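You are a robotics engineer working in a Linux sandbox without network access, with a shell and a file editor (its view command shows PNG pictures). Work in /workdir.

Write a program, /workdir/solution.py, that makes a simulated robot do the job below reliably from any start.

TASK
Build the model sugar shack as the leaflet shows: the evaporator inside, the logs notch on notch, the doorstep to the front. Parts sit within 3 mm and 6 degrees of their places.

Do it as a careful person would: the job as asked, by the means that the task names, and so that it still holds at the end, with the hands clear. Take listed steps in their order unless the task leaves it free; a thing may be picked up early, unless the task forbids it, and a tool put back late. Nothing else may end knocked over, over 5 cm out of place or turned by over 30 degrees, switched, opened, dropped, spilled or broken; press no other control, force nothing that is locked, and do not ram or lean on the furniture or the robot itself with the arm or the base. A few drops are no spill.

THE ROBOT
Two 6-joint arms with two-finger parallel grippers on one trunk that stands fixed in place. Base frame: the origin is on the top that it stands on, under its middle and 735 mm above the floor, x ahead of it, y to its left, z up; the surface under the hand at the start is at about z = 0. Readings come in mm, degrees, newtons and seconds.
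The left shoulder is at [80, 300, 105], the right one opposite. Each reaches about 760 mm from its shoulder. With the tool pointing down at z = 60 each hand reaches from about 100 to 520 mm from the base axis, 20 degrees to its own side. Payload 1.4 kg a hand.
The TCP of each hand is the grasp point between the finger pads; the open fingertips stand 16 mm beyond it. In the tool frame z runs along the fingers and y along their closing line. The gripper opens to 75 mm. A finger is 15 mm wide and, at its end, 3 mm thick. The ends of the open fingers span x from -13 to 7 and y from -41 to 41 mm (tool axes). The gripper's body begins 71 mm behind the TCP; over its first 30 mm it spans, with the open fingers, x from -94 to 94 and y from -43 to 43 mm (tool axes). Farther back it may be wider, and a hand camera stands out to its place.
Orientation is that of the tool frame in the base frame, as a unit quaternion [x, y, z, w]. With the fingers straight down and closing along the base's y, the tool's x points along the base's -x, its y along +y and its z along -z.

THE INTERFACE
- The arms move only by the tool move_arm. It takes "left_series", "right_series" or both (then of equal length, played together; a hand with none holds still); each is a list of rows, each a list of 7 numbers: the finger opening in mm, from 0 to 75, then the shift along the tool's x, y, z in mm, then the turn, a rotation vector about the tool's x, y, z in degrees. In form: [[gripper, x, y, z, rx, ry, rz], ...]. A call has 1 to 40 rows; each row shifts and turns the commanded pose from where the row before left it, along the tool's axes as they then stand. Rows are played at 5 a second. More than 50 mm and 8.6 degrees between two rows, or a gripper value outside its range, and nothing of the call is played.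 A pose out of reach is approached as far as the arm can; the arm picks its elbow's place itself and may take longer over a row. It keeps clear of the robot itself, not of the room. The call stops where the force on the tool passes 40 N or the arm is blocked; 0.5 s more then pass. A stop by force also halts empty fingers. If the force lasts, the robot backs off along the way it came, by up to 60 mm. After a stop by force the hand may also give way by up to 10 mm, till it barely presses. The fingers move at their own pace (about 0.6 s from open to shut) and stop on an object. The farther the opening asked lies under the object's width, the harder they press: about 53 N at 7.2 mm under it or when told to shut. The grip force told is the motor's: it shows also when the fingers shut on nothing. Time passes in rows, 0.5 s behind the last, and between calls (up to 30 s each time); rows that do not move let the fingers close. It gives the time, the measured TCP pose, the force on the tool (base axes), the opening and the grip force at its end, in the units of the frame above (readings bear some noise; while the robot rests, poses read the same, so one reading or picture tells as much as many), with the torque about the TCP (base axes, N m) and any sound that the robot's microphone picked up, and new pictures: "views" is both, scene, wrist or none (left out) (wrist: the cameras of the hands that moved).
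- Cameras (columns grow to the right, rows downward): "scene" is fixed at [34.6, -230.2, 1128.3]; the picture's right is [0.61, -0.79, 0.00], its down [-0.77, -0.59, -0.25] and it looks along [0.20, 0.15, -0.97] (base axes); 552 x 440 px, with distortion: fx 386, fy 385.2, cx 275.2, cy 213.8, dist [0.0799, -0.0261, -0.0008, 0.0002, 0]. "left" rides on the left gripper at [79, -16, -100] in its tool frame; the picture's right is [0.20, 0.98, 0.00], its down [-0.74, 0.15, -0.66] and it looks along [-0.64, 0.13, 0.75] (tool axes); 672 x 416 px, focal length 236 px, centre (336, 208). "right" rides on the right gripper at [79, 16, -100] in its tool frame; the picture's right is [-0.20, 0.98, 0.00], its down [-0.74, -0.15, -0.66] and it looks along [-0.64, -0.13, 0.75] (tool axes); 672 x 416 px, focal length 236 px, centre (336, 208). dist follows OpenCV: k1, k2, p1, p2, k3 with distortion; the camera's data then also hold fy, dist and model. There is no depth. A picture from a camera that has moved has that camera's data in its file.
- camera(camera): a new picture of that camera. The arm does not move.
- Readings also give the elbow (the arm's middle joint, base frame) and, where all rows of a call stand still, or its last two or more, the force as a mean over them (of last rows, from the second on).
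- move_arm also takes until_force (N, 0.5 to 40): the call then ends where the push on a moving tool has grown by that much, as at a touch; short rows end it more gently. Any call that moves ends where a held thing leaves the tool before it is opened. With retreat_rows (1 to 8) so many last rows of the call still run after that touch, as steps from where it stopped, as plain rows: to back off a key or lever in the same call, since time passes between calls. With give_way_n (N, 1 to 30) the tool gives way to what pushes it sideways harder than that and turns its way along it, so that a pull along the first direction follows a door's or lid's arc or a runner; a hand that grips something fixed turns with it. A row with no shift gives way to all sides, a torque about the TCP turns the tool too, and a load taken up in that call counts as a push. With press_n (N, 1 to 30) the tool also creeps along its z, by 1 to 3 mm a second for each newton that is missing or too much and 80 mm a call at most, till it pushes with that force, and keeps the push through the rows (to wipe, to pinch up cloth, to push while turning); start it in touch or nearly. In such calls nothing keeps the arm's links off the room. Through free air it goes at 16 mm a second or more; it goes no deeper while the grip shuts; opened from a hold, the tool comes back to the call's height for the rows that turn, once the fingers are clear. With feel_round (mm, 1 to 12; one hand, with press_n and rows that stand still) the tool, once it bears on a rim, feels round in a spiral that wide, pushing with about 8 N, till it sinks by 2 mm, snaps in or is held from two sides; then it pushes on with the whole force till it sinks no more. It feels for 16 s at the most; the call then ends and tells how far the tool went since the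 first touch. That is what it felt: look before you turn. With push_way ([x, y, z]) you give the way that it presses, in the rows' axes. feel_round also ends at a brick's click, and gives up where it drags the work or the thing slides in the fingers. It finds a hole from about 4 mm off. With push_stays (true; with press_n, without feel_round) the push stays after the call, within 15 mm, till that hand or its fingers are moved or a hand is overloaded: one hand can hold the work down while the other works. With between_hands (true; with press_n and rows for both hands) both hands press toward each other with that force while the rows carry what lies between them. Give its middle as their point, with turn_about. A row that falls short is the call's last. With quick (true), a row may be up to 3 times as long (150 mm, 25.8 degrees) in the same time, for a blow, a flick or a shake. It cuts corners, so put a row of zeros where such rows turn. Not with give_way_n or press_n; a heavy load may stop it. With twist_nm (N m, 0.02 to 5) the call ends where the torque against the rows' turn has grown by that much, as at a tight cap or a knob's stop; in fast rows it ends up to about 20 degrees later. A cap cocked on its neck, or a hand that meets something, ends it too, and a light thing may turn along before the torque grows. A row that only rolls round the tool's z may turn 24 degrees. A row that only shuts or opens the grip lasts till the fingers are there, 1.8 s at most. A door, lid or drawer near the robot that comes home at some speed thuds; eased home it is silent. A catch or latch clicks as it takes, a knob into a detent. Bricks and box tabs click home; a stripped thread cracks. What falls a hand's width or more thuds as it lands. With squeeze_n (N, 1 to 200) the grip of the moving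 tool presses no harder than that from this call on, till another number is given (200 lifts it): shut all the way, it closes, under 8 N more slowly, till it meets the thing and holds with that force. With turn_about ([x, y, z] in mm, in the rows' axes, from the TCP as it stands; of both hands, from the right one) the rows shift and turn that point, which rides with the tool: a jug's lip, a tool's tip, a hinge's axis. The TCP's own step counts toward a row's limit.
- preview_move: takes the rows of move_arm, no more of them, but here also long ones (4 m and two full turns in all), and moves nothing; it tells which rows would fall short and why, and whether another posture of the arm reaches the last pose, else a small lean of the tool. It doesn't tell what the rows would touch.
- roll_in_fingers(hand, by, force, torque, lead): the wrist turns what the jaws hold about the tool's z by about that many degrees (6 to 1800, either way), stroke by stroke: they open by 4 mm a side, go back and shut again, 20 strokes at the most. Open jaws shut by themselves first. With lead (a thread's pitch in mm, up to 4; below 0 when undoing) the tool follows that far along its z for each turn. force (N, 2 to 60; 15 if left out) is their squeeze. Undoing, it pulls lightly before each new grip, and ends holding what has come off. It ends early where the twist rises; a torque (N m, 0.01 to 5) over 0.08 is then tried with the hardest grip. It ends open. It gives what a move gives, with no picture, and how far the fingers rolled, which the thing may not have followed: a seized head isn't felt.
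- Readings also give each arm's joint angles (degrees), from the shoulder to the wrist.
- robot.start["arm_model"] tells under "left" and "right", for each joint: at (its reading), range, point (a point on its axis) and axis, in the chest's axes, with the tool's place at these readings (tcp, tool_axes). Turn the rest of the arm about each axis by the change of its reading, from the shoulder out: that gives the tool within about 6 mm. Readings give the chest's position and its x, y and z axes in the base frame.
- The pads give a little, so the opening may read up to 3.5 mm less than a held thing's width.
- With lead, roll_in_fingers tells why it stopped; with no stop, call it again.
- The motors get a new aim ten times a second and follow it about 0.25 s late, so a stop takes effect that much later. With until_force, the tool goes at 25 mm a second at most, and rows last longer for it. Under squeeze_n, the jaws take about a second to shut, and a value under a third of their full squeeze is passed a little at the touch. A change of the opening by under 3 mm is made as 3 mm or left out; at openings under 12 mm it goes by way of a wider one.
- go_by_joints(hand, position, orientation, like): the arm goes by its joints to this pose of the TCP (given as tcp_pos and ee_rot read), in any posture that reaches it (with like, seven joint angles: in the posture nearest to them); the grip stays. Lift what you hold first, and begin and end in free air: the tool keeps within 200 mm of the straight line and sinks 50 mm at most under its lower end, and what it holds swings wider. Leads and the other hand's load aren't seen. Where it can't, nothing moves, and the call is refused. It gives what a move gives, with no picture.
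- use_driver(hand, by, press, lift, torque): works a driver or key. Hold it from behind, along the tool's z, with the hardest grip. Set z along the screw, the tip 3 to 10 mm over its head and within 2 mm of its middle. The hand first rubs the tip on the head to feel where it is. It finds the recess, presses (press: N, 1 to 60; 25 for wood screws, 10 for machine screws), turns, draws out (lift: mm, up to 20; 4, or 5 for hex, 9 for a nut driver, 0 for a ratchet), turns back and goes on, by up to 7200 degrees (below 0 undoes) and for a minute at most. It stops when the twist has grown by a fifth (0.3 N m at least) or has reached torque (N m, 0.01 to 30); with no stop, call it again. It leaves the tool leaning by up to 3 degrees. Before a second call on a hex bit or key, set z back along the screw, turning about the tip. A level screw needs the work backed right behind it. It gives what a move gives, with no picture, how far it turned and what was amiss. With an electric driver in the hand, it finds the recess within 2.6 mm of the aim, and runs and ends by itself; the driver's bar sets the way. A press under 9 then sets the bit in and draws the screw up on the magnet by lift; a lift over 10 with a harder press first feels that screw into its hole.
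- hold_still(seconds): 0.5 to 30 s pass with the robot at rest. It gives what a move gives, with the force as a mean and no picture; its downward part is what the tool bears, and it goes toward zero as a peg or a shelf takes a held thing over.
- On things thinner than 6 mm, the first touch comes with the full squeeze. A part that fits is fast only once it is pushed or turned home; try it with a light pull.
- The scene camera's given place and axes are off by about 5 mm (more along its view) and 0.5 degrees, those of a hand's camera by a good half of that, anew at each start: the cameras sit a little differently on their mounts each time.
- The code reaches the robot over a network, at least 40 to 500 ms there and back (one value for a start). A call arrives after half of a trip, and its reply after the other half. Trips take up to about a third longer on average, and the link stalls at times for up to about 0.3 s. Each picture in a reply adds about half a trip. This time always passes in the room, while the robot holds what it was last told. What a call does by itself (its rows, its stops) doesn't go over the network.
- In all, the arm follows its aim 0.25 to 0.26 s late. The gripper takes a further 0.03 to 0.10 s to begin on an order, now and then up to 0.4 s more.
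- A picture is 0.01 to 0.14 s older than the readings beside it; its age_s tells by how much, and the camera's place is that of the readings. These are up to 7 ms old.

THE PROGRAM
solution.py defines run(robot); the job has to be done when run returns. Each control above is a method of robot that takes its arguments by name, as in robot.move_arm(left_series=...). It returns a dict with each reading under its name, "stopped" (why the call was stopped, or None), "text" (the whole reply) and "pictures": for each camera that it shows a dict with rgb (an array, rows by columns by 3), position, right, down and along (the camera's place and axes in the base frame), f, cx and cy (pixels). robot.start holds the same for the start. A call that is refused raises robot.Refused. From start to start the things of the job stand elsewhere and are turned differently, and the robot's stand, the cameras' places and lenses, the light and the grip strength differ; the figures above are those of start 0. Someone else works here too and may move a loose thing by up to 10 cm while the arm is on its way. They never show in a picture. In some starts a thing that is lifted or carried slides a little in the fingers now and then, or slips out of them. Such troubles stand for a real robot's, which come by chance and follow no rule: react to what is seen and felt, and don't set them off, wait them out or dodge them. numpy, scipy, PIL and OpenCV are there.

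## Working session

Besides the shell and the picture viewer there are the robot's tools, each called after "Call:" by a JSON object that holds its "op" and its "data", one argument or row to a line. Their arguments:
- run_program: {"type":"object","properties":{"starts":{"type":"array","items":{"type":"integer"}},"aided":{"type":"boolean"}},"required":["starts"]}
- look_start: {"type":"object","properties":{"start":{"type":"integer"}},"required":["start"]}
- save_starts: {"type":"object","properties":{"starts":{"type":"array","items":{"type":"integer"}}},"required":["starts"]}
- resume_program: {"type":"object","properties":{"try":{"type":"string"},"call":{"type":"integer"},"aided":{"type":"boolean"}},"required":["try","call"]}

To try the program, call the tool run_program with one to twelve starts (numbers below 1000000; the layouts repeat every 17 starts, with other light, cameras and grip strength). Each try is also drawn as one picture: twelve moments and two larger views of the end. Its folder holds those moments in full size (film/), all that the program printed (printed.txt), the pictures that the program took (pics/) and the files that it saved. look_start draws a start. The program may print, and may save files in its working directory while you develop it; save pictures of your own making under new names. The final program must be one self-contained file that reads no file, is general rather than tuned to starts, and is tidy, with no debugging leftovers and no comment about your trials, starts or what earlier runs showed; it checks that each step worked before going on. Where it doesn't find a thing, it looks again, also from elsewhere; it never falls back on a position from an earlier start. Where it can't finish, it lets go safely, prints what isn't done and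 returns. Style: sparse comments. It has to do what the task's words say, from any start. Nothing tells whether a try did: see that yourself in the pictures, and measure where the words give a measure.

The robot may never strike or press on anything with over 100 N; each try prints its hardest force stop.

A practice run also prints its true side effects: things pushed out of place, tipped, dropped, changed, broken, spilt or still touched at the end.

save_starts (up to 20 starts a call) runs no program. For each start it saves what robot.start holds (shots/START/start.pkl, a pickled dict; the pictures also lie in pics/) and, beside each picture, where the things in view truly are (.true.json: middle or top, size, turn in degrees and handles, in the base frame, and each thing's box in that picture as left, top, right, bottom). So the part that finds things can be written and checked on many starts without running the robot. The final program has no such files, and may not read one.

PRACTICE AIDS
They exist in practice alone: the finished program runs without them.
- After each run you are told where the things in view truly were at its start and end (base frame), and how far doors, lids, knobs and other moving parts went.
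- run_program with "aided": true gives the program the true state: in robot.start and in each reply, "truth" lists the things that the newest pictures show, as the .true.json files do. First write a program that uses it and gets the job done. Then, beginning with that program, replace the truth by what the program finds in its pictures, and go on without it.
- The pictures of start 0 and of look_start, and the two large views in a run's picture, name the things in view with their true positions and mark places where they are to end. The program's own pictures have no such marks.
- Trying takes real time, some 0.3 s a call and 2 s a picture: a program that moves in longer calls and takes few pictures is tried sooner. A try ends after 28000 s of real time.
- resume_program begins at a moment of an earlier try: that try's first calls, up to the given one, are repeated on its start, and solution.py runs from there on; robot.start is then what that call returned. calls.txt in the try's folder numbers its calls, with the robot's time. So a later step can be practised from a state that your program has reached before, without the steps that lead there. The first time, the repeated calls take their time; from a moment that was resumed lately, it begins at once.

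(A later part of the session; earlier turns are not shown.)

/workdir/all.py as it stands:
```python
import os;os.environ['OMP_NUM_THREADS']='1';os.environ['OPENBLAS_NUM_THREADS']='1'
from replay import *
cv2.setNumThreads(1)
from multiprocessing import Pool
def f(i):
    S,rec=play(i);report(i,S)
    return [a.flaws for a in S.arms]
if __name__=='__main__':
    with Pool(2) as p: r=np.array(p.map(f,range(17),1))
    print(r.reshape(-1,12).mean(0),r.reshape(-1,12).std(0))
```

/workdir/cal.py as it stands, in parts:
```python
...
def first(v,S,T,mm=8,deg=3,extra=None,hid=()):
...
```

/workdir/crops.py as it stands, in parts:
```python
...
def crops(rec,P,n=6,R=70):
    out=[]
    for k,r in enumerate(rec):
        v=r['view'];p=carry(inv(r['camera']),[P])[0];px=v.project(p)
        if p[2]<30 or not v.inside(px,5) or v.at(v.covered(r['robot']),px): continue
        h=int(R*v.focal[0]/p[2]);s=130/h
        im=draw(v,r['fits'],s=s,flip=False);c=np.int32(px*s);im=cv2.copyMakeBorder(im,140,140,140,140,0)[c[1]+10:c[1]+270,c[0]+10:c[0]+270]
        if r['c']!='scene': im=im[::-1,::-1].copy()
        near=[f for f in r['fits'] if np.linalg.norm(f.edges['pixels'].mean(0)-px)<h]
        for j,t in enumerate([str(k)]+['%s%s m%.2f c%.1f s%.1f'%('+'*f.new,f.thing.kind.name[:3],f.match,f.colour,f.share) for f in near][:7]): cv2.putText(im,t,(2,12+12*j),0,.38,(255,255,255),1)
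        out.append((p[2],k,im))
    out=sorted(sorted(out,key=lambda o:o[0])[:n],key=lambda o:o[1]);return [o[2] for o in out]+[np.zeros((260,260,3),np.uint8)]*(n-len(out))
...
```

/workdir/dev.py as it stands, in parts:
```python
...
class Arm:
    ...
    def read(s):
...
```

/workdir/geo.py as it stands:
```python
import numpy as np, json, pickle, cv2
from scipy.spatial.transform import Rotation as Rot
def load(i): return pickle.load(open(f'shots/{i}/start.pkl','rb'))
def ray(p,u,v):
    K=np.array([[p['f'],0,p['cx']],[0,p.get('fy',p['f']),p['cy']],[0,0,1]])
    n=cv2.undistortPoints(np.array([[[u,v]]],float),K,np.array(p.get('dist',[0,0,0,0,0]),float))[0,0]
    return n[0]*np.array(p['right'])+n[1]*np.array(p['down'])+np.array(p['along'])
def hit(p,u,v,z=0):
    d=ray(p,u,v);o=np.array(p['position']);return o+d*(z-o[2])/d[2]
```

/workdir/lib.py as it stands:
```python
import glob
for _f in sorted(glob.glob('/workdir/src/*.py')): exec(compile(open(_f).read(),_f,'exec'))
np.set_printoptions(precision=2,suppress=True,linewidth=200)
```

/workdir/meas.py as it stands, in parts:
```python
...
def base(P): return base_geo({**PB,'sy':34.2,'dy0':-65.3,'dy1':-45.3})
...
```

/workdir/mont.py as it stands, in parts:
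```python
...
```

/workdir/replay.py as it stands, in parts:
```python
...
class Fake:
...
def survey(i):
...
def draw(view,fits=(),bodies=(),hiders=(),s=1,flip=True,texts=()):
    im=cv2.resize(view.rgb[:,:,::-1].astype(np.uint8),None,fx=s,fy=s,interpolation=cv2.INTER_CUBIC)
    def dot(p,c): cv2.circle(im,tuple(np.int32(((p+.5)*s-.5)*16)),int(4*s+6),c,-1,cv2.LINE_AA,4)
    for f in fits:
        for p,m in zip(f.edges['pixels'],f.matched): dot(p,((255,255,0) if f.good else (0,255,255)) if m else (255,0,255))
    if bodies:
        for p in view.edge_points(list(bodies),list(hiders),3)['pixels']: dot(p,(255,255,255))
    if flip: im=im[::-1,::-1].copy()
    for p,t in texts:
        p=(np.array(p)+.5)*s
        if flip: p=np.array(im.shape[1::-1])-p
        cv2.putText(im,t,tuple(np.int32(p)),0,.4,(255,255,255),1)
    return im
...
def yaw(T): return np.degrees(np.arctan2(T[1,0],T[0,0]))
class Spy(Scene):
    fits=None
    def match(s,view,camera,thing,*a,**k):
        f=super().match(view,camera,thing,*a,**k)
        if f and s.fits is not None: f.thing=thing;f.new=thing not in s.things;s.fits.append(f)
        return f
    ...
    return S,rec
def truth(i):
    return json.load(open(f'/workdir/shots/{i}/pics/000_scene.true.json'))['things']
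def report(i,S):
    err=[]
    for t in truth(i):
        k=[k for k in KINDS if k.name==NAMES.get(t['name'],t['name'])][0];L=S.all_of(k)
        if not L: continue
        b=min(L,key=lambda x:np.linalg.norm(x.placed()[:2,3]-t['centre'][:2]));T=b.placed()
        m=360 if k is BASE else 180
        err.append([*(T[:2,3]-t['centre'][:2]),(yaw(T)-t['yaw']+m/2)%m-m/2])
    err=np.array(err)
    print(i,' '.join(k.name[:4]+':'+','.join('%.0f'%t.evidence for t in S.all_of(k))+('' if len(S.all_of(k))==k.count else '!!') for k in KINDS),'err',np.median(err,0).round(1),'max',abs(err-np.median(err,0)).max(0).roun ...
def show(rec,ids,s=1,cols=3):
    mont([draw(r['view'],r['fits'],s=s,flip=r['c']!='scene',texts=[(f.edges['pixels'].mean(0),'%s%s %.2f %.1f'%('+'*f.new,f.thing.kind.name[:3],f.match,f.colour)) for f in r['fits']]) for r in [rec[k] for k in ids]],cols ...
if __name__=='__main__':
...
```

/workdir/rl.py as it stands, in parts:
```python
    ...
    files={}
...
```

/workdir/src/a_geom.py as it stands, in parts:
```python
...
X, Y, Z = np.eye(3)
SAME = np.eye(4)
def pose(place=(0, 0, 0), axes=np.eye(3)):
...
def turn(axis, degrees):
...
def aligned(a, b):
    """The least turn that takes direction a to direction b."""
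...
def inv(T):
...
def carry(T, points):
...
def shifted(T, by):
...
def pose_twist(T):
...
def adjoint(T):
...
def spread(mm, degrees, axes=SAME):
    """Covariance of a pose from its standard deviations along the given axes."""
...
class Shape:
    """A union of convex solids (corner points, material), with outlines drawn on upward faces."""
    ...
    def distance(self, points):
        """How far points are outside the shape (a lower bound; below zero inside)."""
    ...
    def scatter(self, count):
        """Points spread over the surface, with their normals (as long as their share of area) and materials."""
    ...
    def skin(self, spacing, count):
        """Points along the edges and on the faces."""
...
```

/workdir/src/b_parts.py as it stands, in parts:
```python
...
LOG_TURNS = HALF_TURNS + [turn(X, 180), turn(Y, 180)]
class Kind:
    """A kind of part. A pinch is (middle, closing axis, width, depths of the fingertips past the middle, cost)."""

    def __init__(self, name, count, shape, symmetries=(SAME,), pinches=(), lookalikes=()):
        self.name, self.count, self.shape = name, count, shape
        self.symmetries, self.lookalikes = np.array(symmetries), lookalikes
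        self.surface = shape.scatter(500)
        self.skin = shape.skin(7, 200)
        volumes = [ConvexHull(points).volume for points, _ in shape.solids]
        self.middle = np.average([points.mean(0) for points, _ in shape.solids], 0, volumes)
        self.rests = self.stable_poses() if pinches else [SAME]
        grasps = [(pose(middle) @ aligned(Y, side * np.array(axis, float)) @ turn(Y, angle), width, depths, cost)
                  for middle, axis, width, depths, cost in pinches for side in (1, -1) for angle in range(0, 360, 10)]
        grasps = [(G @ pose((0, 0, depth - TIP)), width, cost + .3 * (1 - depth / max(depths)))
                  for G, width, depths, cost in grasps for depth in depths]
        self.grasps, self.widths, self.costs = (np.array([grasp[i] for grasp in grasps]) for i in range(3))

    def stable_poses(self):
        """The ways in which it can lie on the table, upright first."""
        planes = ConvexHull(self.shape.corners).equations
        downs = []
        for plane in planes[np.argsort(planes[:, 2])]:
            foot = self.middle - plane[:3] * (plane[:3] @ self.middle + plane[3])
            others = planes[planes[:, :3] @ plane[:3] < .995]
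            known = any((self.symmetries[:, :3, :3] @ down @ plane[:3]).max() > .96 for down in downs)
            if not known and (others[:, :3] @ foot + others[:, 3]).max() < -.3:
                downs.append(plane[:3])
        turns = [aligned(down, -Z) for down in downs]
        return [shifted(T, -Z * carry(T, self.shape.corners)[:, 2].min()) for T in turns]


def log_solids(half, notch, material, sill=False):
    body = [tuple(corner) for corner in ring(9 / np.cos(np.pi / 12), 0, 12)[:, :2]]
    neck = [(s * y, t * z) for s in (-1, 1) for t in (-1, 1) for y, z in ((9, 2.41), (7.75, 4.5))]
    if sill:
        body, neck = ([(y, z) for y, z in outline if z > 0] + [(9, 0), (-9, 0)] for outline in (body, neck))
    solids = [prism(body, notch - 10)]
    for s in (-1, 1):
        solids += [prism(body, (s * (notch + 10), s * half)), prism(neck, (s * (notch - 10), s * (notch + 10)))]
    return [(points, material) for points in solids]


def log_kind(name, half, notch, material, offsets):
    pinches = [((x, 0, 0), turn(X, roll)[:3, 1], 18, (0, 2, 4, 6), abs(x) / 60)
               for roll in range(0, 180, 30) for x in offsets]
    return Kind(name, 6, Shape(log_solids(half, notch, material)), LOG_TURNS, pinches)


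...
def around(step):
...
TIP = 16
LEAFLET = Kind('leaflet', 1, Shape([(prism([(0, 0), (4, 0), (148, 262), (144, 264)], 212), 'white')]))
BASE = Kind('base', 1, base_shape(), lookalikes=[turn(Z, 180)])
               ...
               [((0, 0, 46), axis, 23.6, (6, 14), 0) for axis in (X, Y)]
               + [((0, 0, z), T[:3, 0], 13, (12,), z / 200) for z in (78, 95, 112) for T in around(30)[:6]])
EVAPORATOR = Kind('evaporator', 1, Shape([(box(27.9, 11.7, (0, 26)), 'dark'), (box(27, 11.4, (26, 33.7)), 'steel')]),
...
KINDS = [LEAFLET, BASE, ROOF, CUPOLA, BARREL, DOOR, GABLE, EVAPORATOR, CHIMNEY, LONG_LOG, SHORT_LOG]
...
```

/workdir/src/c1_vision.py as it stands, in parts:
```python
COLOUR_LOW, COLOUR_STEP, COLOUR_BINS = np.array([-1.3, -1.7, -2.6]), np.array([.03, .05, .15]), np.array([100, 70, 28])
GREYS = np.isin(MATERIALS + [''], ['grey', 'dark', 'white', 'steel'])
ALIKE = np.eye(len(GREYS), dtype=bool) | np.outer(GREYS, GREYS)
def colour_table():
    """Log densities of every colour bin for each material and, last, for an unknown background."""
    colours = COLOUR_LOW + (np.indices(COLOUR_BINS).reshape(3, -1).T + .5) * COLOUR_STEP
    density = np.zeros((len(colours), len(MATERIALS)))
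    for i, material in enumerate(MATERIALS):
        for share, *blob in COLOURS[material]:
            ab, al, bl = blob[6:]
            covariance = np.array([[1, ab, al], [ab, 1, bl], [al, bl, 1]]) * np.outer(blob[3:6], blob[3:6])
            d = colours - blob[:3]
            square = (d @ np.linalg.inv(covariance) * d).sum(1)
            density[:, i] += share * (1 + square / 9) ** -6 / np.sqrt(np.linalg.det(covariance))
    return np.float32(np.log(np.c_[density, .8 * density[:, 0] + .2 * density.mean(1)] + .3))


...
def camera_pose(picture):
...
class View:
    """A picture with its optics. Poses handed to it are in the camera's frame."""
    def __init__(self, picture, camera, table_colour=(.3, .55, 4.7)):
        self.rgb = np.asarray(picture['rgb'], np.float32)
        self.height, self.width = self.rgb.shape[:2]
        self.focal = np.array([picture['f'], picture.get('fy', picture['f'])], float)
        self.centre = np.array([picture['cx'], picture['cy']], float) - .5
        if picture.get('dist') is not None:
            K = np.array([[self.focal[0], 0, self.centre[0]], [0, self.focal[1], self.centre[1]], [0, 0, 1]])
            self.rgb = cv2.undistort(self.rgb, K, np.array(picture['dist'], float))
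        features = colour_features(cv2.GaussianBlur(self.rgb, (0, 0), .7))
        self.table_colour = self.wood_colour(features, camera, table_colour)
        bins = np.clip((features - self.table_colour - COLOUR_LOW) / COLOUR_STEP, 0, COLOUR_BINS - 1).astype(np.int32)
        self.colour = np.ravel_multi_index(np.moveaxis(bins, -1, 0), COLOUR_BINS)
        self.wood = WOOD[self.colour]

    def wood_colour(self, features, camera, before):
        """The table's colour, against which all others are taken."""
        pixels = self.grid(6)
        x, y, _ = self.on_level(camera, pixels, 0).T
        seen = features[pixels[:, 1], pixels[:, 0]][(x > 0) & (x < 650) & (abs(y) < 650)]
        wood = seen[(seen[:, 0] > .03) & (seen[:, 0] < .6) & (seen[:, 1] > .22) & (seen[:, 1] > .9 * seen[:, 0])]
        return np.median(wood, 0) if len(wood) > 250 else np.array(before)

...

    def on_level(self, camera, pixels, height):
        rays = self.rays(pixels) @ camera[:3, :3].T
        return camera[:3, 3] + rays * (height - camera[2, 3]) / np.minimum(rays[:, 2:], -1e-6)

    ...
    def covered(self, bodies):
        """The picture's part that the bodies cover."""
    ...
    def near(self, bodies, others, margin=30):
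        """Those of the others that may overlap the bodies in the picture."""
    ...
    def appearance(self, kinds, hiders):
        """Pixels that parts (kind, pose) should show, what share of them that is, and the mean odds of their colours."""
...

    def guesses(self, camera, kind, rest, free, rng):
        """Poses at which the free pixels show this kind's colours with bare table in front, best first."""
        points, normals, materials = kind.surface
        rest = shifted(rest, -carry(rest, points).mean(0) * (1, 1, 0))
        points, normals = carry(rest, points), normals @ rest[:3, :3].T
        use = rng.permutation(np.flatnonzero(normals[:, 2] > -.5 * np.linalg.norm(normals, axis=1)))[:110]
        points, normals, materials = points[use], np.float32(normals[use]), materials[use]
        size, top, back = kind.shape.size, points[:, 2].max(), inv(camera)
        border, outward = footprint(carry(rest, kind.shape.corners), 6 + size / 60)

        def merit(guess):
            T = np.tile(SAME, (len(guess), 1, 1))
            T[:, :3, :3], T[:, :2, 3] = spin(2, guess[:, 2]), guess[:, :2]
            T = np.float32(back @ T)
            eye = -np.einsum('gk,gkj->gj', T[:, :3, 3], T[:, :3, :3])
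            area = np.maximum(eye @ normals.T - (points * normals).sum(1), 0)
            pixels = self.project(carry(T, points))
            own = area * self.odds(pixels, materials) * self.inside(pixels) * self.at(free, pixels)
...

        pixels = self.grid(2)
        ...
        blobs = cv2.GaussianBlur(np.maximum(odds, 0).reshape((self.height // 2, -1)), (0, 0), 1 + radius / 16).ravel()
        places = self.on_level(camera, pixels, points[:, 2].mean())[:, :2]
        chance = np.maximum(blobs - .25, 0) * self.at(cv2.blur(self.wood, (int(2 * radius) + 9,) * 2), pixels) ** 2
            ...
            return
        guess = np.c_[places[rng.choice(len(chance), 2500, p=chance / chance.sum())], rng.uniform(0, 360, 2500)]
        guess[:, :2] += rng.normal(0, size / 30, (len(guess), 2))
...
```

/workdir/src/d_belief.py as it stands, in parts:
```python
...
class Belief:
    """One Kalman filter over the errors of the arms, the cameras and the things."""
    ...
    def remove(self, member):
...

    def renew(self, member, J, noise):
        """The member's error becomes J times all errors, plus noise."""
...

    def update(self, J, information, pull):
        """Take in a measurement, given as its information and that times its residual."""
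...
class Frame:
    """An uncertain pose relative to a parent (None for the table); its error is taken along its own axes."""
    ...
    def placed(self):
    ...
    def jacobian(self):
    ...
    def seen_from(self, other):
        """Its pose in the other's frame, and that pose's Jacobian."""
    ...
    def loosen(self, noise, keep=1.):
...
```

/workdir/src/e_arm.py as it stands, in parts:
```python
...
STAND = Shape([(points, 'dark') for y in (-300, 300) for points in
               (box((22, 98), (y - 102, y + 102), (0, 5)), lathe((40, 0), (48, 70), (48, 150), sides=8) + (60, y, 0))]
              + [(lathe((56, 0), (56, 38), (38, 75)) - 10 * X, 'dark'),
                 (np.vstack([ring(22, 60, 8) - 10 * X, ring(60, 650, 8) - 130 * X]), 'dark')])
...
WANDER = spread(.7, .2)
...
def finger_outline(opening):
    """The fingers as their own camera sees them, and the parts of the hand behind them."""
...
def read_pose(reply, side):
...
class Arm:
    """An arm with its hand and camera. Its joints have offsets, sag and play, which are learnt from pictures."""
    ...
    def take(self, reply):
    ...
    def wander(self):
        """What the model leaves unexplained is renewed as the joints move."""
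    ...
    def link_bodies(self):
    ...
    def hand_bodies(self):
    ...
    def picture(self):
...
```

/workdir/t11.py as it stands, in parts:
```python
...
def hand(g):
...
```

View /workdir/view/f.png

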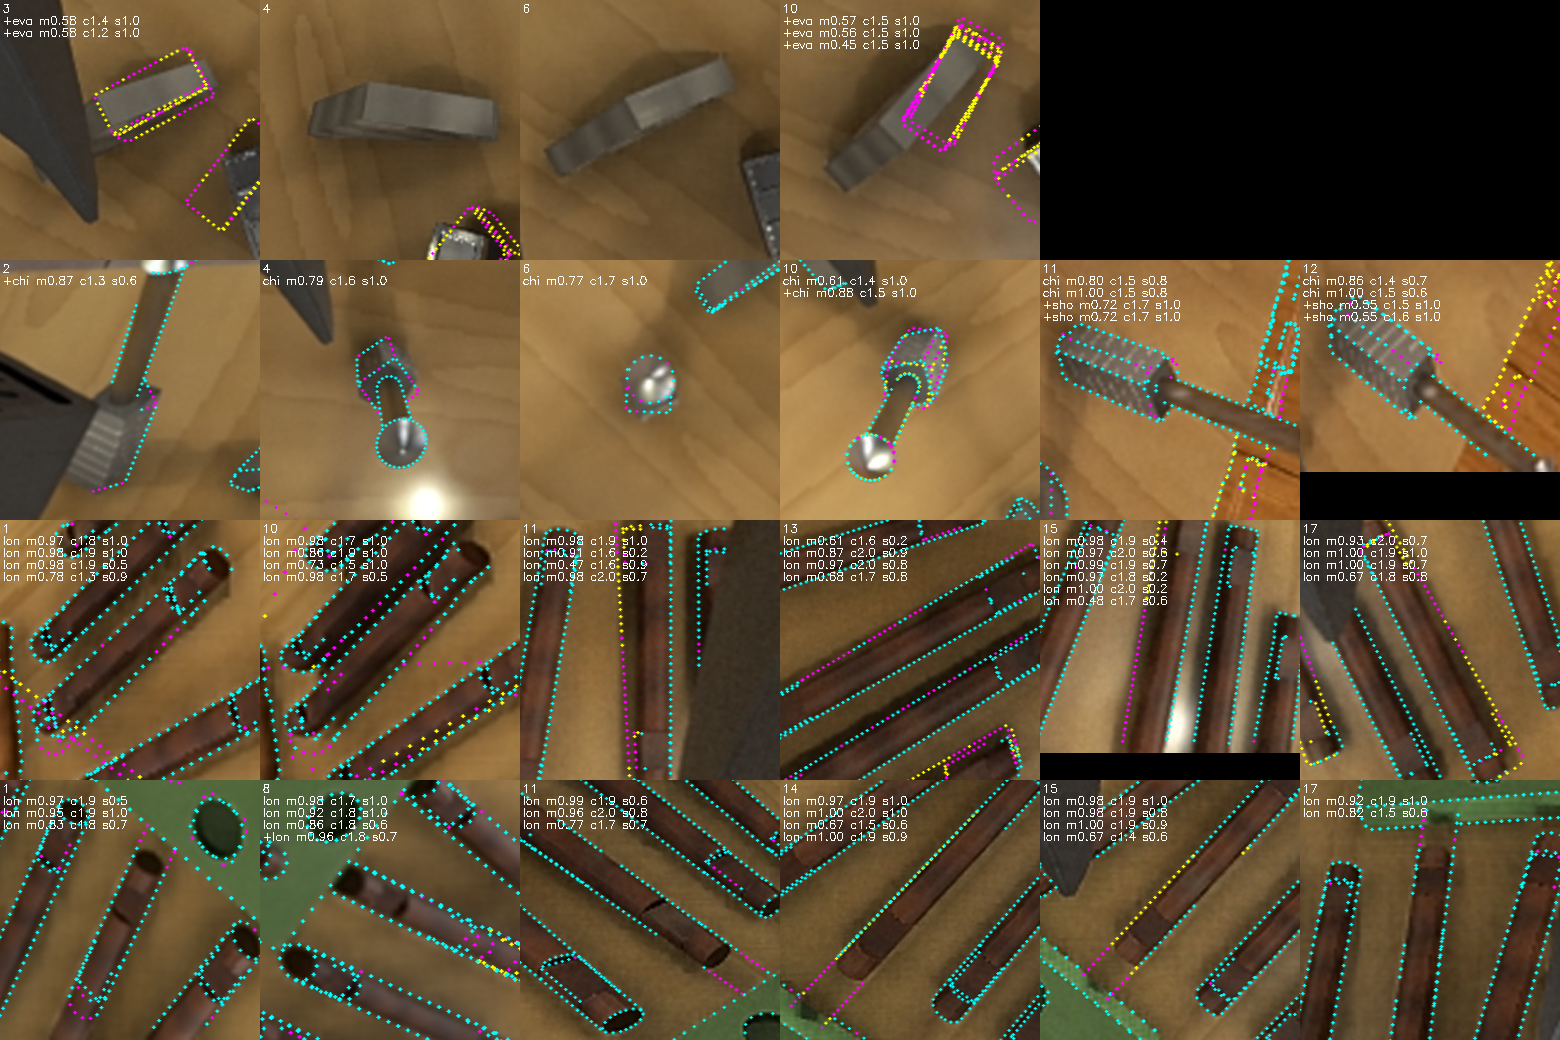

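View /workdir/view/g.png

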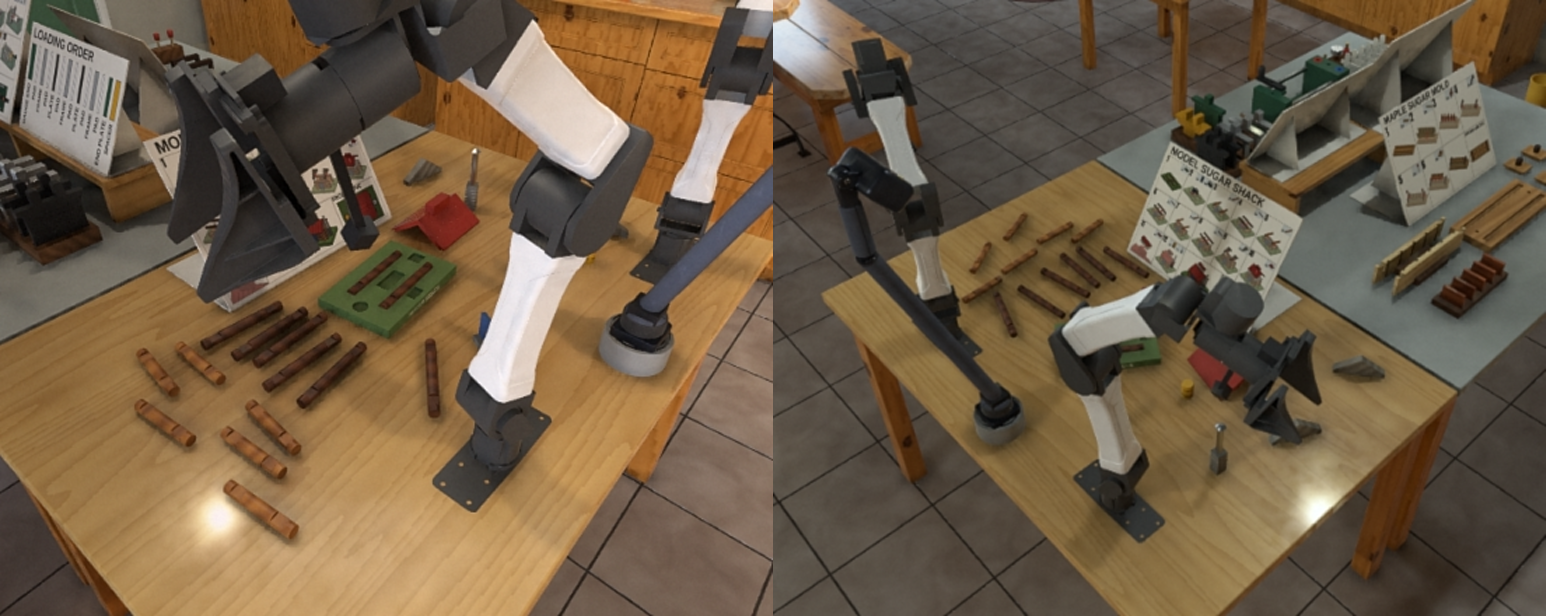

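```bash
cd /workdir && cat > src/g_scene.py <<'E'
# ---------------------------------------------------------------- what is where

def level_axes(T):
    """The table's axes, in the frame T."""
    return pose(axes=T[:3, :3].T)


def on_table(T, mm, degrees):
    """Covariance of a pose that is only free to slide and turn on the table."""
    return spread((mm, mm, .15), (.2, .2, degrees), level_axes(T))


def overlap(kind, T, other, U):
    return min(kind.shape.distance(carry(inv(T) @ U, other.skin)).min(),
               other.shape.distance(carry(inv(U) @ T, kind.skin)).min()) < -2.5


class Thing(Frame):
    """A part that has been seen: on the table, in a hand or on the base."""

    def __init__(self, belief, kind):
        super().__init__(belief, None, SAME, WANDER)
        self.kind, self.evidence, self.closest, self.doubted = kind, 0, 0, False

    def lay(self, T, mm=50, degrees=20):
        self.parent, self.local = None, self.kind.laid(T)
        self.loosen(on_table(self.local, mm, degrees), 0)


class Scene:
    def __init__(self, robot):
        self.robot, self.belief, self.rng = robot, Belief(), np.random.default_rng(1)
        self.arms = [Arm(robot, side, self.belief) for side in ('left', 'right')]
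        self.overhead = Frame(self.belief, None, camera_pose(robot.start['pictures']['scene']), spread((5, 5, 8), .6))
        self.things, self.table_colours, self.outlines = [], {}, {}
        self.upset = set()

    def all_of(self, kind):
        return sorted((thing for thing in self.things if thing.kind is kind), key=lambda thing: -thing.evidence)

    def loose(self, kind):
        return [thing for thing in self.all_of(kind) if thing.parent is None]

    def missing(self):
        return [kind for kind in KINDS
                if sum(thing.evidence >= 2 and not thing.doubted for thing in self.all_of(kind)) < kind.count]

    def group(self, thing):
        """The thing and what is built on it."""
        return [thing] + [other for other in self.things if other.parent is thing]

    def parts(self, thing):
        return [(member.kind, SAME if member is thing else member.local) for member in self.group(thing)]

    def forget(self, thing):
        if len(self.group(thing)) == 1:
            self.things.remove(thing)
            self.belief.remove(thing)

    def bodies(self, but=()):
        return [(thing.kind.shape, thing.placed()) for thing in self.things if thing not in but]

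    def view(self, picture, camera):
        view = View(picture, camera, *self.table_colours.get(camera, ()))
        self.table_colours[camera] = [view.table_colour]
        return view

    def hand_outline(self, arm):
        width = round(arm.width + 1.5 * bool(arm.held))
        if width not in self.outlines:
            self.outlines[width] = finger_outline(width)
        return [(shape, inv(arm.camera.local)) for shape in self.outlines[width]]

    def hiders(self, view, but=()):
        """All else that may be in a picture, in its camera's frame."""
        bodies, own = [(STAND, SAME)] + self.bodies(but), []
        for arm in self.arms:
            if arm.camera is view.camera:
                bodies += arm.link_bodies()[:1]
                own = self.hand_outline(arm)
            else:
                bodies += arm.link_bodies() + arm.hand_bodies()
        back = inv(view.camera.placed())
        return own + [(shape, back @ T) for shape, T in bodies]

    def calibrate(self, arm, picture):
        """Learn from the fingers how the camera sits on the hand."""
        (fingers, T), roots = self.hand_outline(arm)
        view = self.view(picture, arm.camera)
        fit = view.fit([(fingers, SAME)], T, self.belief.doubt(arm.tool.seen_from(arm.camera)[1]), [roots], 3)
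        if fit and fit.match > .4:
            self.absorb(view, arm.tool, fit, spread(.15, .08))

    def absorb(self, view, frame, fit, noise):
        T, J = frame.seen_from(view.camera)
        softer = np.linalg.inv(np.eye(6) + fit.information @ noise)
        pull = fit.pull + fit.information @ pose_twist(inv(T) @ fit.frame)
        self.belief.update(J, softer @ fit.information, softer @ pull)

    def learn(self, view, thing, fit):
        points = fit.edges['points']
        depth, span = np.median(points[:, 2]), np.linalg.norm(points.std(0)) * 3 + 5
        pixel = depth / view.focal[0]
        self.absorb(view, thing, fit, spread(np.array([.25, .25, .25 + .5 * depth / span]) * pixel,
                                             np.degrees(.5 * pixel / span), inv(fit.frame) @ pose(points.mean(0))))

    def match(self, view, thing, extra=spread(.5, .4)):
        """Fit a thing to the picture from where it is believed to be."""
        T, J = thing.seen_from(view.camera)
        return view.match(self.parts(thing), T, self.belief.doubt(J) + extra, self.hiders(view, self.group(thing)))

    def rematch(self, view, parts, T, hiders):
        """The best fit of something on the table from a rough pose, or from one that looks nearly the same."""
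        kind, camera = parts[0][0], view.camera.placed()

        def loosely(T):
            doubt = self.belief.doubt(adjoint(inv(T)) @ view.camera.jacobian())
            return view.match(parts, T, doubt + on_table(camera @ T, 3 + kind.shape.size / 40, 8), hiders)

        fit = loosely(T)
        if fit is None or fit.match < .5:
            return fit
        others = [loosely(fit.frame @ change) for change in kind.lookalikes]
        return max([fit] + [other for other in others if other and other.score > 1.02 * fit.score
                            and other.count > .8 * fit.count], key=lambda fit: fit.score)

    def track(self, view, thing, closely):
        fit = self.match(view, thing)
        if fit is None:
            return None
        if fit.share > .4 and (closely or fit.match < SURE):
            other = self.rematch(view, self.parts(thing), fit.frame, self.hiders(view, self.group(thing)))
            margin = 1.03 if fit.area > .5 * thing.closest else 1.25
            if other and other.match > LIKELY and other.score > margin * fit.score and other.count > .8 * fit.count:
                thing.lay(view.camera.placed() @ other.frame)
                fit = other
        if fit.match > LIKELY:
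            self.learn(view, thing, fit)
            thing.evidence, thing.doubted = min(thing.evidence + min(fit.share + .2, 1), 5), False
            thing.closest = max(thing.closest, fit.area)
        elif fit.share > .5 and fit.area > 120 and fit.match < .65:
            thing.evidence -= 1 if fit.colour > -.3 else 2.5
            thing.doubted = True
        return fit

    def discover(self, view, kinds, shaky):
        """Look for things in what the sure ones leave of the picture. Shaky ones yield to what fits better."""
        camera, found = view.camera.placed(), []
        hiders = self.hiders(view, [member for thing in shaky for member in self.group(thing)])
        uncovered = 1 - cv2.dilate(view.covered(hiders), np.ones((3, 3)))
        for kind in kinds:
            house = [thing for thing in self.loose(kind) if len(self.group(thing)) > 1]
            for rest in kind.rests if kind in self.upset else kind.rests[:1]:
                free = uncovered.copy()
                for T in view.guesses(kind, rest, free, self.rng):
                    fit = self.rematch(view, self.parts(*house) if house else [(kind, SAME)], inv(camera) @ T, hiders)
                    if fit and fit.match > LIKELY and fit.share > .5 and fit.count > 25:
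                        found.append((kind, fit, house))
                        free[view.covered([(kind.shape, fit.frame)]) > 0] = 0
        for kind, fit, house in sorted(found, key=lambda find: -find[1].merit):
            T = kind.laid(camera @ fit.frame)
            rivals = [thing for thing in self.things if overlap(kind, T, thing.kind, thing.placed())
                      and not (house and thing in self.group(*house))]
            if all(thing in shaky and shaky[thing].merit < fit.merit for thing in rivals + house):
                for rival in rivals:
                    self.forget(rival)
                thing = house[0] if house else Thing(self.belief, kind)
                self.things += [thing] * (not house)
                shaky.pop(thing, None)
                thing.lay(T)
                thing.evidence, thing.closest, thing.doubted = fit.share, fit.area, False
                self.learn(view, thing, fit)

    def observe(self, picture, camera, kinds=(), focus=None):
        """Follow the known things in a picture, and look for new ones of the given kinds and for those amiss."""
        view, shaky = self.view(picture, camera), {}
        for kind in KINDS:
            for thing in self.loose(kind):
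                fit = self.track(view, thing, thing is focus or bool(kinds) and kind.count == 1)
                if fit and fit.match < SURE and fit.share > .5:
                    shaky[thing] = fit
        kinds = [kind for kind in KINDS if kind in kinds or any(thing.doubted for thing in self.loose(kind))]
        if kinds:
            self.discover(view, kinds, shaky)
        for thing in list(self.things):
            if thing.evidence < 0 or thing.doubted and thing.kind not in self.missing():
                self.forget(thing)
        return view
E
python3 - <<'E'
s=open('/workdir/src/c1_vision.py').read()
s=s.replace("""        self.rgb = np.asarray(picture['rgb'], np.float32)
""","""        self.camera, self.rgb = camera, np.asarray(picture['rgb'], np.float32)
""")
s=s.replace("self.wood_colour(features, camera, table_colour)","self.wood_colour(features, table_colour)").replace("def wood_colour(self, features, camera, before)","def wood_colour(self, features, before)")
s=s.replace("self.on_level(camera, pixels, 0).T","self.on_level(pixels, 0).T")
s=s.replace("""    def on_level(self, camera, pixels, height):
        rays = self.rays(pixels) @ camera[:3, :3].T
""","""    def on_level(self, pixels, height):
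        camera = self.camera.placed()
        rays = self.rays(pixels) @ camera[:3, :3].T
""")
s=s.replace("""    def guesses(self, camera, kind, rest, free, rng):""","""    def match(self, parts, T, prior, hiders):
        \"\"\"Fit parts (kind, pose relative to T) to the picture; None if they are hardly in view.\"\"\"
        hiders = self.near([(kind.shape, T @ local) for kind, local in parts], hiders, 80)
        area, share, _ = self.appearance([(kind, T @ local) for kind, local in parts], hiders)
        if area < 60 or share < .2 and area < 1500:
            return None
        fit = self.fit([(kind.shape, local) for kind, local in parts], T, prior, hiders, np.clip(area ** .5 / 25, 2.5, 6))
        if fit is None or fit.count < 15:
            return None
        fit.area, fit.share, fit.colour = self.appearance([(kind, fit.frame @ local) for kind, local in parts], hiders)
        fit.match *= np.clip(.7 + .3 * fit.colour, 0, 1)
        fit.merit = fit.count * (fit.match - .7)
        return fit

    def guesses(self, kind, rest, free, rng):""")
s=s.replace("""        size, top, back = kind.shape.size, points[:, 2].max(), inv(camera)
""","""        size, top, camera = kind.shape.size, points[:, 2].max(), self.camera.placed()
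""").replace("T = np.float32(back @ T)","T = np.float32(inv(camera) @ T)")
s=s.replace("""self.on_level(camera, pixels, points[:, 2].mean())[:, :2]""","""self.on_level(pixels, rng.choice(points[:, 2], (len(pixels), 1)))[:, :2]""")
s=s.replace("""rng.uniform(0, 360, 2500)]""","""rng.uniform(*kind.yaws, 2500)]""")
s=s.replace("""GREYS = np.isin""","""LIKELY, SURE = .8, .92  # shares of a thing's edges that the picture bears out
GREYS = np.isin""")
s=s.replace("* np.outer(blob[3:6], blob[3:6])","* np.outer(blob[3:6], blob[3:6]) * 1.5")
open('/workdir/src/c1_vision.py','w').write(s)
s=open('/workdir/src/d_belief.py').read()
s=s.replace("""    def renew(self""","""    def doubt(self, J):
        return J @ self.P @ J.T

    def renew(self""")
open('/workdir/src/d_belief.py','w').write(s)
s=open('/workdir/src/b_parts.py').read()
s=s.replace("pinches=(), lookalikes=()):\n        self.name, self.count, self.shape = name, count, shape","pinches=(), lookalikes=(), yaws=(0, 360)):\n        self.name, self.count, self.shape, self.yaws = name, count, shape, yaws")
s=s.replace("""        self.rests = self.stable_poses() if pinches else [SAME]
""","""        self.downs = self.stable_sides() if pinches else -Z[None]
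        self.rests = [self.laid(aligned(down, -Z)) for i, down in enumerate(self.downs)
                      if not (self.symmetries[:, :3, :3] @ down @ self.downs[:i].T > .96).any()]
""")
a=s.index("    def stable_poses");b=s.index("def log_solids")
s=s[:a]+'''    def stable_sides(self):
        """The directions that can point down as it lies on the table, upright first."""
        planes = ConvexHull(self.shape.corners).equations
        feet = self.middle - planes[:, :3] * (planes[:, :3] @ self.middle + planes[:, 3])[:, None]
        beyond = np.where(planes[:, :3] @ planes[:, :3].T < .995, feet @ planes[:, :3].T + planes[:, 3], -1)
        downs = planes[beyond.max(1) < -.3, :3]
        return downs[np.argsort(downs[:, 2])]

    def laid(self, T):
        """The nearest pose in which it lies on the table."""
        downs = self.downs @ T[:3, :3].T
        T = pose(T[:3, 3]) @ aligned(downs[downs[:, 2].argmin()], -Z) @ pose(axes=T[:3, :3])
        return shifted(T, -Z * carry(T, self.shape.corners)[:, 2].min())


'''+s[b:]
s=s.replace("""    return Kind(name, 6, Shape(log_solids(half, notch, material)), LOG_TURNS, pinches)""","""    lookalikes = [pose(x * X) for x in (-36, -16, 16, 36)] + [turn(X, roll) for roll in range(30, 180, 30)]
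    return Kind(name, 6, Shape(log_solids(half, notch, material)), LOG_TURNS, pinches, lookalikes)""")
s=s.replace("212), 'white')]))","212), 'white')]),\n               yaws=(-105, -75))")
s=s.replace("for z in (78, 95, 112) for T in around(30)[:6]])","for z in (78, 95, 112) for T in around(30)[:6]],\n               around(30)[1:3])")
open('/workdir/src/b_parts.py','w').write(s)
s=open('/workdir/replay.py').read()
a=s.index("class Spy");b=s.index("def truth")
s=s[:a]+'''_match=View.match
def spy_match(s,parts,T,prior,hiders):
    f=_match(s,parts,T,prior,hiders)
    if f: f.kind=parts[0][0];f.thing=None;s.__dict__.setdefault('fits',[]).append(f)
    return f
View.match=spy_match
_learn=Scene.learn
def spy_learn(s,view,thing,fit):
    fit.thing=thing;_learn(s,view,thing,fit)
Scene.learn=spy_learn
def play(i,keep=False):
    st,shots=survey(i);S=Scene(Fake(st));rec=[]
    for a in S.arms: S.calibrate(a,st['pictures'][a.side])
    S.observe(st['pictures']['scene'],S.overhead,[LEAFLET])
    shots=[(c,st,{s:read_pose(st,s) for s in('left','right')},st['pictures'][c]) for c in('left','right')]+shots[:-1]
    for c,o,cmd,p in shots:
        for a in S.arms: a.command=cmd[a.side];a.take(o)
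        arm={a.side:a for a in S.arms}[c];arm.wander();t=time.time()
        v=S.observe(p,arm.camera,KINDS)
        rec.append(dict(c=c,view=v if keep else None,fits=v.__dict__.get('fits',[]),camera=arm.camera.placed(),time=time.time()-t,robot=S.hiders(v,S.things)))
    return S,rec
'''+s[b:]
s=s.replace("(255,255,0) if f.good else","(255,255,0) if f.thing else").replace("'%s%s %.2f %.1f'%('+'*f.new,f.thing.kind.name[:3],f.match,f.colour)) for f in r['fits']]","'%s %.2f %.1f'%(f.kind.name[:3],f.match,f.colour)) for f in r['fits'] if f.thing]").replace("draw(r['view'],r['fits'],s=s","draw(r['view'],[f for f in r['fits'] if f.thing],s=s")
s=s.replace("    err=np.array(err)\n","    err=np.array(err);P=np.array(P)-np.mean(P,0);a=np.radians(np.median(err[:,2]));err[:,0]+=a*P[:,1];err[:,1]-=a*P[:,0]\n").replace("    err=[]\n","    err=[];P=[]\n").replace("        m=360 if k is BASE","        P.append(t['centre'][:2]);m=360 if k is BASE")
open('/workdir/replay.py','w').write(s)
s=open('/workdir/crops.py').read()
s=s.replace("im=draw(v,r['fits'],s=s","im=draw(v,[f for f in r['fits'] if f.thing],s=s").replace("%('+'*f.new,f.thing.kind.name[:3],f.match,f.colour,f.share) for f in near][:7]","%('*'*bool(f.thing),f.kind.name[:3],f.match,f.colour,f.share) for f in sorted(near,key=lambda f:-f.match-bool(f.thing))][:5]")
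open('/workdir/crops.py','w').write(s)
E
cd /workdir && python3 -c "
from lib import *
print([(k.name,len(k.rests),len(k.downs)) for k in KINDS])" && time python3 all.py
```

```text
[('leaflet', 1, 1), ('base', 1, 1), ('roof', 4, 18), ('cupola', 4, 14), ('barrel', 3, 92), ('door', 6, 14), ('gable', 3, 12), ('evaporator', 4, 16), ('chimney', 3, 32), ('long log', 5, 44), ('short log', 5, 44)]
1 leaf:4 base:5 roof:4 cupo:5,1!! barr:5,4!! door:5,3!! gabl:5,1,1!! evap:5,1,1!! chim:!! long:5,5,5,5,4,4 shor:5,5,5,4,4,3,3,2!! err [2.4 5.7 0.8] max [1.4 3.  0.9]
0 leaf:4 base:5 roof:5 cupo:5,1!! barr:5 door:5,4!! gabl:5,5,3!! evap:5,4,1!! chim:5,3!! long:5,5,5,4,4,4,3!! shor:5,5,4,4,4,4,3,2!! err [-3.2  1.8 -0.5] max [1.9 1.7 0.6]
2 leaf:1 base:5 roof:5 cupo:5 barr:4 door:5,1!! gabl:5,4 evap:5 chim:5,3!! long:5,5,5,4,4,2 shor:5,5,5,5,4,4,4,1!! err [-5.9  0.7  0.1] max [2.5 2.4 0.4]
3 leaf:5 base:5 roof:5 cupo:5 barr:5,4!! door:5,1!! gabl:4,4,3!! evap:5 chim:5,5!! long:5,5,5,5,5,4 shor:5,5,4,4,3,3,3,1,1,1!! err [-9.6  3.6  0.3] max [1.3 1.8 0.7]
4 leaf:5 base:5 roof:5 cupo:3 barr:5,3!! door:4,1!! gabl:5,3,1!! evap:2 chim:4,3!! long:5,5,5,5,5,5 shor:5,5,5,5,5,4,4,1!! err [ 3.6 -1.4 -0.5] max [3.4 3.8 0.7]
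5 leaf:3 base:5 roof:5 cupo:5 barr:5 door:5,4,1!! gabl:4,4 evap:5,2!! chim:5 long:5,5,5,5,5,3 shor:5,4,3,3,3,3,2,2,1!! err [-0.1 -0.1 -0.3] max [4.  3.9 0.7]
6 leaf:3 base:5 roof:4 cupo:5,2!! barr:4,2!! door:5,1!! gabl:5,2 evap:5,5,5,4!! chim:5,5!! long:5,5,5,5,5,5,5,5,5,3!! shor:5,5,5,5,5,4,4,2,1!! err [-7.1  0.1 -0.1] max [1.6 2.  1.2]
7 leaf:5 base:5 roof:5 cupo:5 barr:5,4,2!! door:5,3!! gabl:5,5 evap:4,1!! chim:3,1!! long:5,5,5,5,5,4,1,1!! shor:5,5,5,5,5,5,4!! err [-12.8   5.5   1.2] max [1.3 3.7 0.8]
9 leaf:5 base:5 roof:5 cupo:5,5!! barr:5 door:3,3,2!! gabl:5,4,3,2!! evap:3 chim:5 long:5,5,5,5,5,5 shor:5,5,5,5,5,5,3,3!! err [-9.4  1.8  0.2] max [1.5 4.2 0.9]
8 leaf:5 base:5 roof:4 cupo:5,4,3!! barr:2,2!! door:3,2!! gabl:5,5,2!! evap:5,4,3!! chim:2 long:5,5,5,5,5,5,5,5,4,1!! shor:5,5,5,5,5,5,4,1!! err [ 0.1  0.2 -0.4] max [1.5 2.8 0.8]
11 leaf:1 base:5 roof:2 cupo:5 barr:5,1!! door:5,3!! gabl:5,4 evap:3,1!! chim:!! long:5,5,5,5,4,3,3!! shor:5,5,5,5,3,2,1,1!! err [-2.1  0.7  0.2] max [1.3 1.5 0.5]
10 leaf:3,2,1!! base:5,4!! roof:5 cupo:5,2!! barr:4,3!! door:5,1!! gabl:5,3 evap:5 chim:5 long:5,5,5,5,5,4,1!! shor:5,5,5,5,5,5,5,3,3,1!! err [4.2 3.2 0.2] max [1.7 3.6 0.9]
13 leaf:5 base:5 roof:4 cupo:5 barr:5,4!! door:4,3!! gabl:5,3,3!! evap:5 chim:5,3!! long:5,5,5,5,5,5 shor:5,5,5,5,5,5,4!! err [-3.3  1.7  0.1] max [1.8 3.8 0.6]
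12 leaf:3 base:5 roof:5 cupo:5,3,3!! barr:5,5!! door:5,2!! gabl:5,5 evap:5,4,1!! chim:5 long:5,5,5,5,5,3,1,1,1!! shor:5,5,5,5,5,5,4,2!! err [-2.3 -1.9 -0.8] max [1.9 2.3 0.6]
14 leaf:!! base:1 roof:1 cupo:5 barr:5 door:5,2!! gabl:2,1,1!! evap:5,4!! chim:3 long:5,5,3,3,2,1,1,1,1!! shor:5,5,5,5,3,2,2,2,1,1,1!! err [-3.6 11.   0.5] max [4.9 7.6 1. ]
15 leaf:5,1!! base:5 roof:5 cupo:5,2,1!! barr:4,2!! door:5,1!! gabl:5,5,5,1!! evap:5,4,1,1!! chim:5 long:5,5,5,4,4,3,3,2,1!! shor:5,5,5,4,4,3,2,2,2,1!! err [-2.   0.7 -0.2] max [2.5 3.5 1.1]
16 leaf:5 base:5 roof:5 cupo:5,4!! barr:5 door:5,1!! gabl:5,2 evap:4,1!! chim:5,2!! long:5,5,5,5,5,3,1,1!! shor:5,5,5,5,5,5,5,1!! err [-0.9 -1.4 -0.2] max [1.2 2.2 0.8]
[ 0.07  0.34 -0.1   0.37  0.17 -0.17  0.    0.04  0.04  0.56  1.06  0.  ] [0.56 0.56 0.53 1.48 1.43 2.33 0.   0.03 0.01 0.13 0.33 0.  ]
real	6m12.402s
user	11m53.208s
sys	0m0.419s
```

```bash
cd /workdir && python3 - <<'E'
s=open('src/g_scene.py').read()
a=s.index("def overlap");b=s.index("class Thing")
s=s[:a]+'''def overlap(kind, T, other, U):
    near = np.linalg.norm(T[:3, 3] - U[:3, 3]) < kind.shape.size + other.shape.size
    return near and min(a.hull.distance(carry(V, b.middle + .7 * (b.skin[::3] - b.middle))).min()
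                        for a, b, V in ((kind, other, inv(T) @ U), (other, kind, inv(U) @ T))) < -1


'''+s[b:]
s=s.replace("def rematch(self, view, parts, T, hiders):","def rematch(self, view, parts, T, hiders, closely=False):")
s=s.replace("""        if fit is None or fit.match < .5:
            return fit
        others = [loosely(fit.frame @ change) for change in kind.lookalikes]
""","""        if fit is None or fit.match < .6 or fit.match > .96 and kind.count > 1 and not closely:
            return fit
        others = [loosely(fit.frame @ change) for change in kind.lookalikes[:None if closely else 4]]
""")
s=s.replace("fit.frame, self.hiders(view, self.group(thing)))\n            margin","fit.frame, self.hiders(view, self.group(thing)), closely)\n            margin")
open('src/g_scene.py','w').write(s)
s=open('src/b_parts.py').read()
s=s.replace("        self.surface = shape.scatter(500)\n","        self.hull, self.surface = Shape([(shape.corners, 'grey')]), shape.scatter(500)\n")
s=s.replace("planes = ConvexHull(self.shape.corners).equations\n        feet","planes = self.hull.planes\n        feet")
open('src/b_parts.py','w').write(s)
E
OMP_NUM_THREADS=1 python3 -m cProfile -s tottime replay.py 14 0 1 2 3 4 5 | head -30
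```

```text
14 leaf:2 base:5 roof:1 cupo:5 barr:5 door:5 gabl:2,1 evap:3 chim:3 long:5,5,5,5,5,5 shor:5,5,5,5,2,2,1!! err [-3.4 -5.7 -0.8] max [1.3 2.5 2. ]
[1.7, 1.7, 1.4, 1.1, 1.2, 1.2, 1.6, 2.3, 1.3, 1.8, 1.8, 2.3, 1.2, 2.2, 1.1, 1.3, 1.2, 2.2, 1.1, 0.3]
         13104315 function calls (13084961 primitive calls) in 31.763 seconds

   Ordered by: internal time

   ncalls  tottime  percall  cumtime  percall filename:lineno(function)
    83105    2.833    0.000    2.833    0.000 c1_vision.py:65(project)
   624107    2.550    0.000    2.550    0.000 {method 'reduce' of 'numpy.ufunc' objects}
     1787    2.382    0.001    4.114    0.002 c1_vision.py:320(best_shift)
    45377    1.908    0.000    4.157    0.000 a_geom.py:144(cast)
    91182    1.694    0.000    1.694    0.000 {method 'reduceat' of 'numpy.ufunc' objects}
    19436    1.436    0.000    2.330    0.000 c1_vision.py:80(at)
   126445    1.309    0.000    1.488    0.000 a_geom.py:49(carry)
     6283    1.223    0.000    7.524    0.001 c1_vision.py:116(cast)
     9700    0.747    0.000    1.981    0.000 c1_vision.py:84(odds)
     4465    0.711    0.000    7.466    0.002 c1_vision.py:149(edge_points)
     4463    0.544    0.000    2.707    0.001 c1_vision.py:184(edge_scores)
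    13389    0.499    0.000    0.499    0.000 {remap}
     3098    0.484    0.000    6.502    0.002 c1_vision.py:261(merit)
      894    0.466    0.001   16.365    0.018 c1_vision.py:198(fit)
      763    0.465    0.001    8.447    0.011 c1_vision.py:251(guesses)
    38326    0.464    0.000    0.618    0.000 _index_tricks_impl.py:344(__getitem__)
    82769    0.443    0.000    0.443    0.000 _methods.py:98(_clip)
   133151    0.415    0.000    0.415    0.000 {method 'astype' of 'numpy.ndarray' objects}
    17157    0.401    0.000    0.401    0.000 c1_vision.py:76(inside)
    17852    0.400    0.000    0.899    0.000 c1_vision.py:189(<genexpr>)
    58308    0.353    0.000    0.893    0.000 c1_vision.py:81(<genexpr>)
   104729    0.301    0.000    1.945    0.000 c1_vision.py:103(bounds)
    12493    0.298    0.000    1.111    0.000 a_geom.py:63(pose_twist)
```

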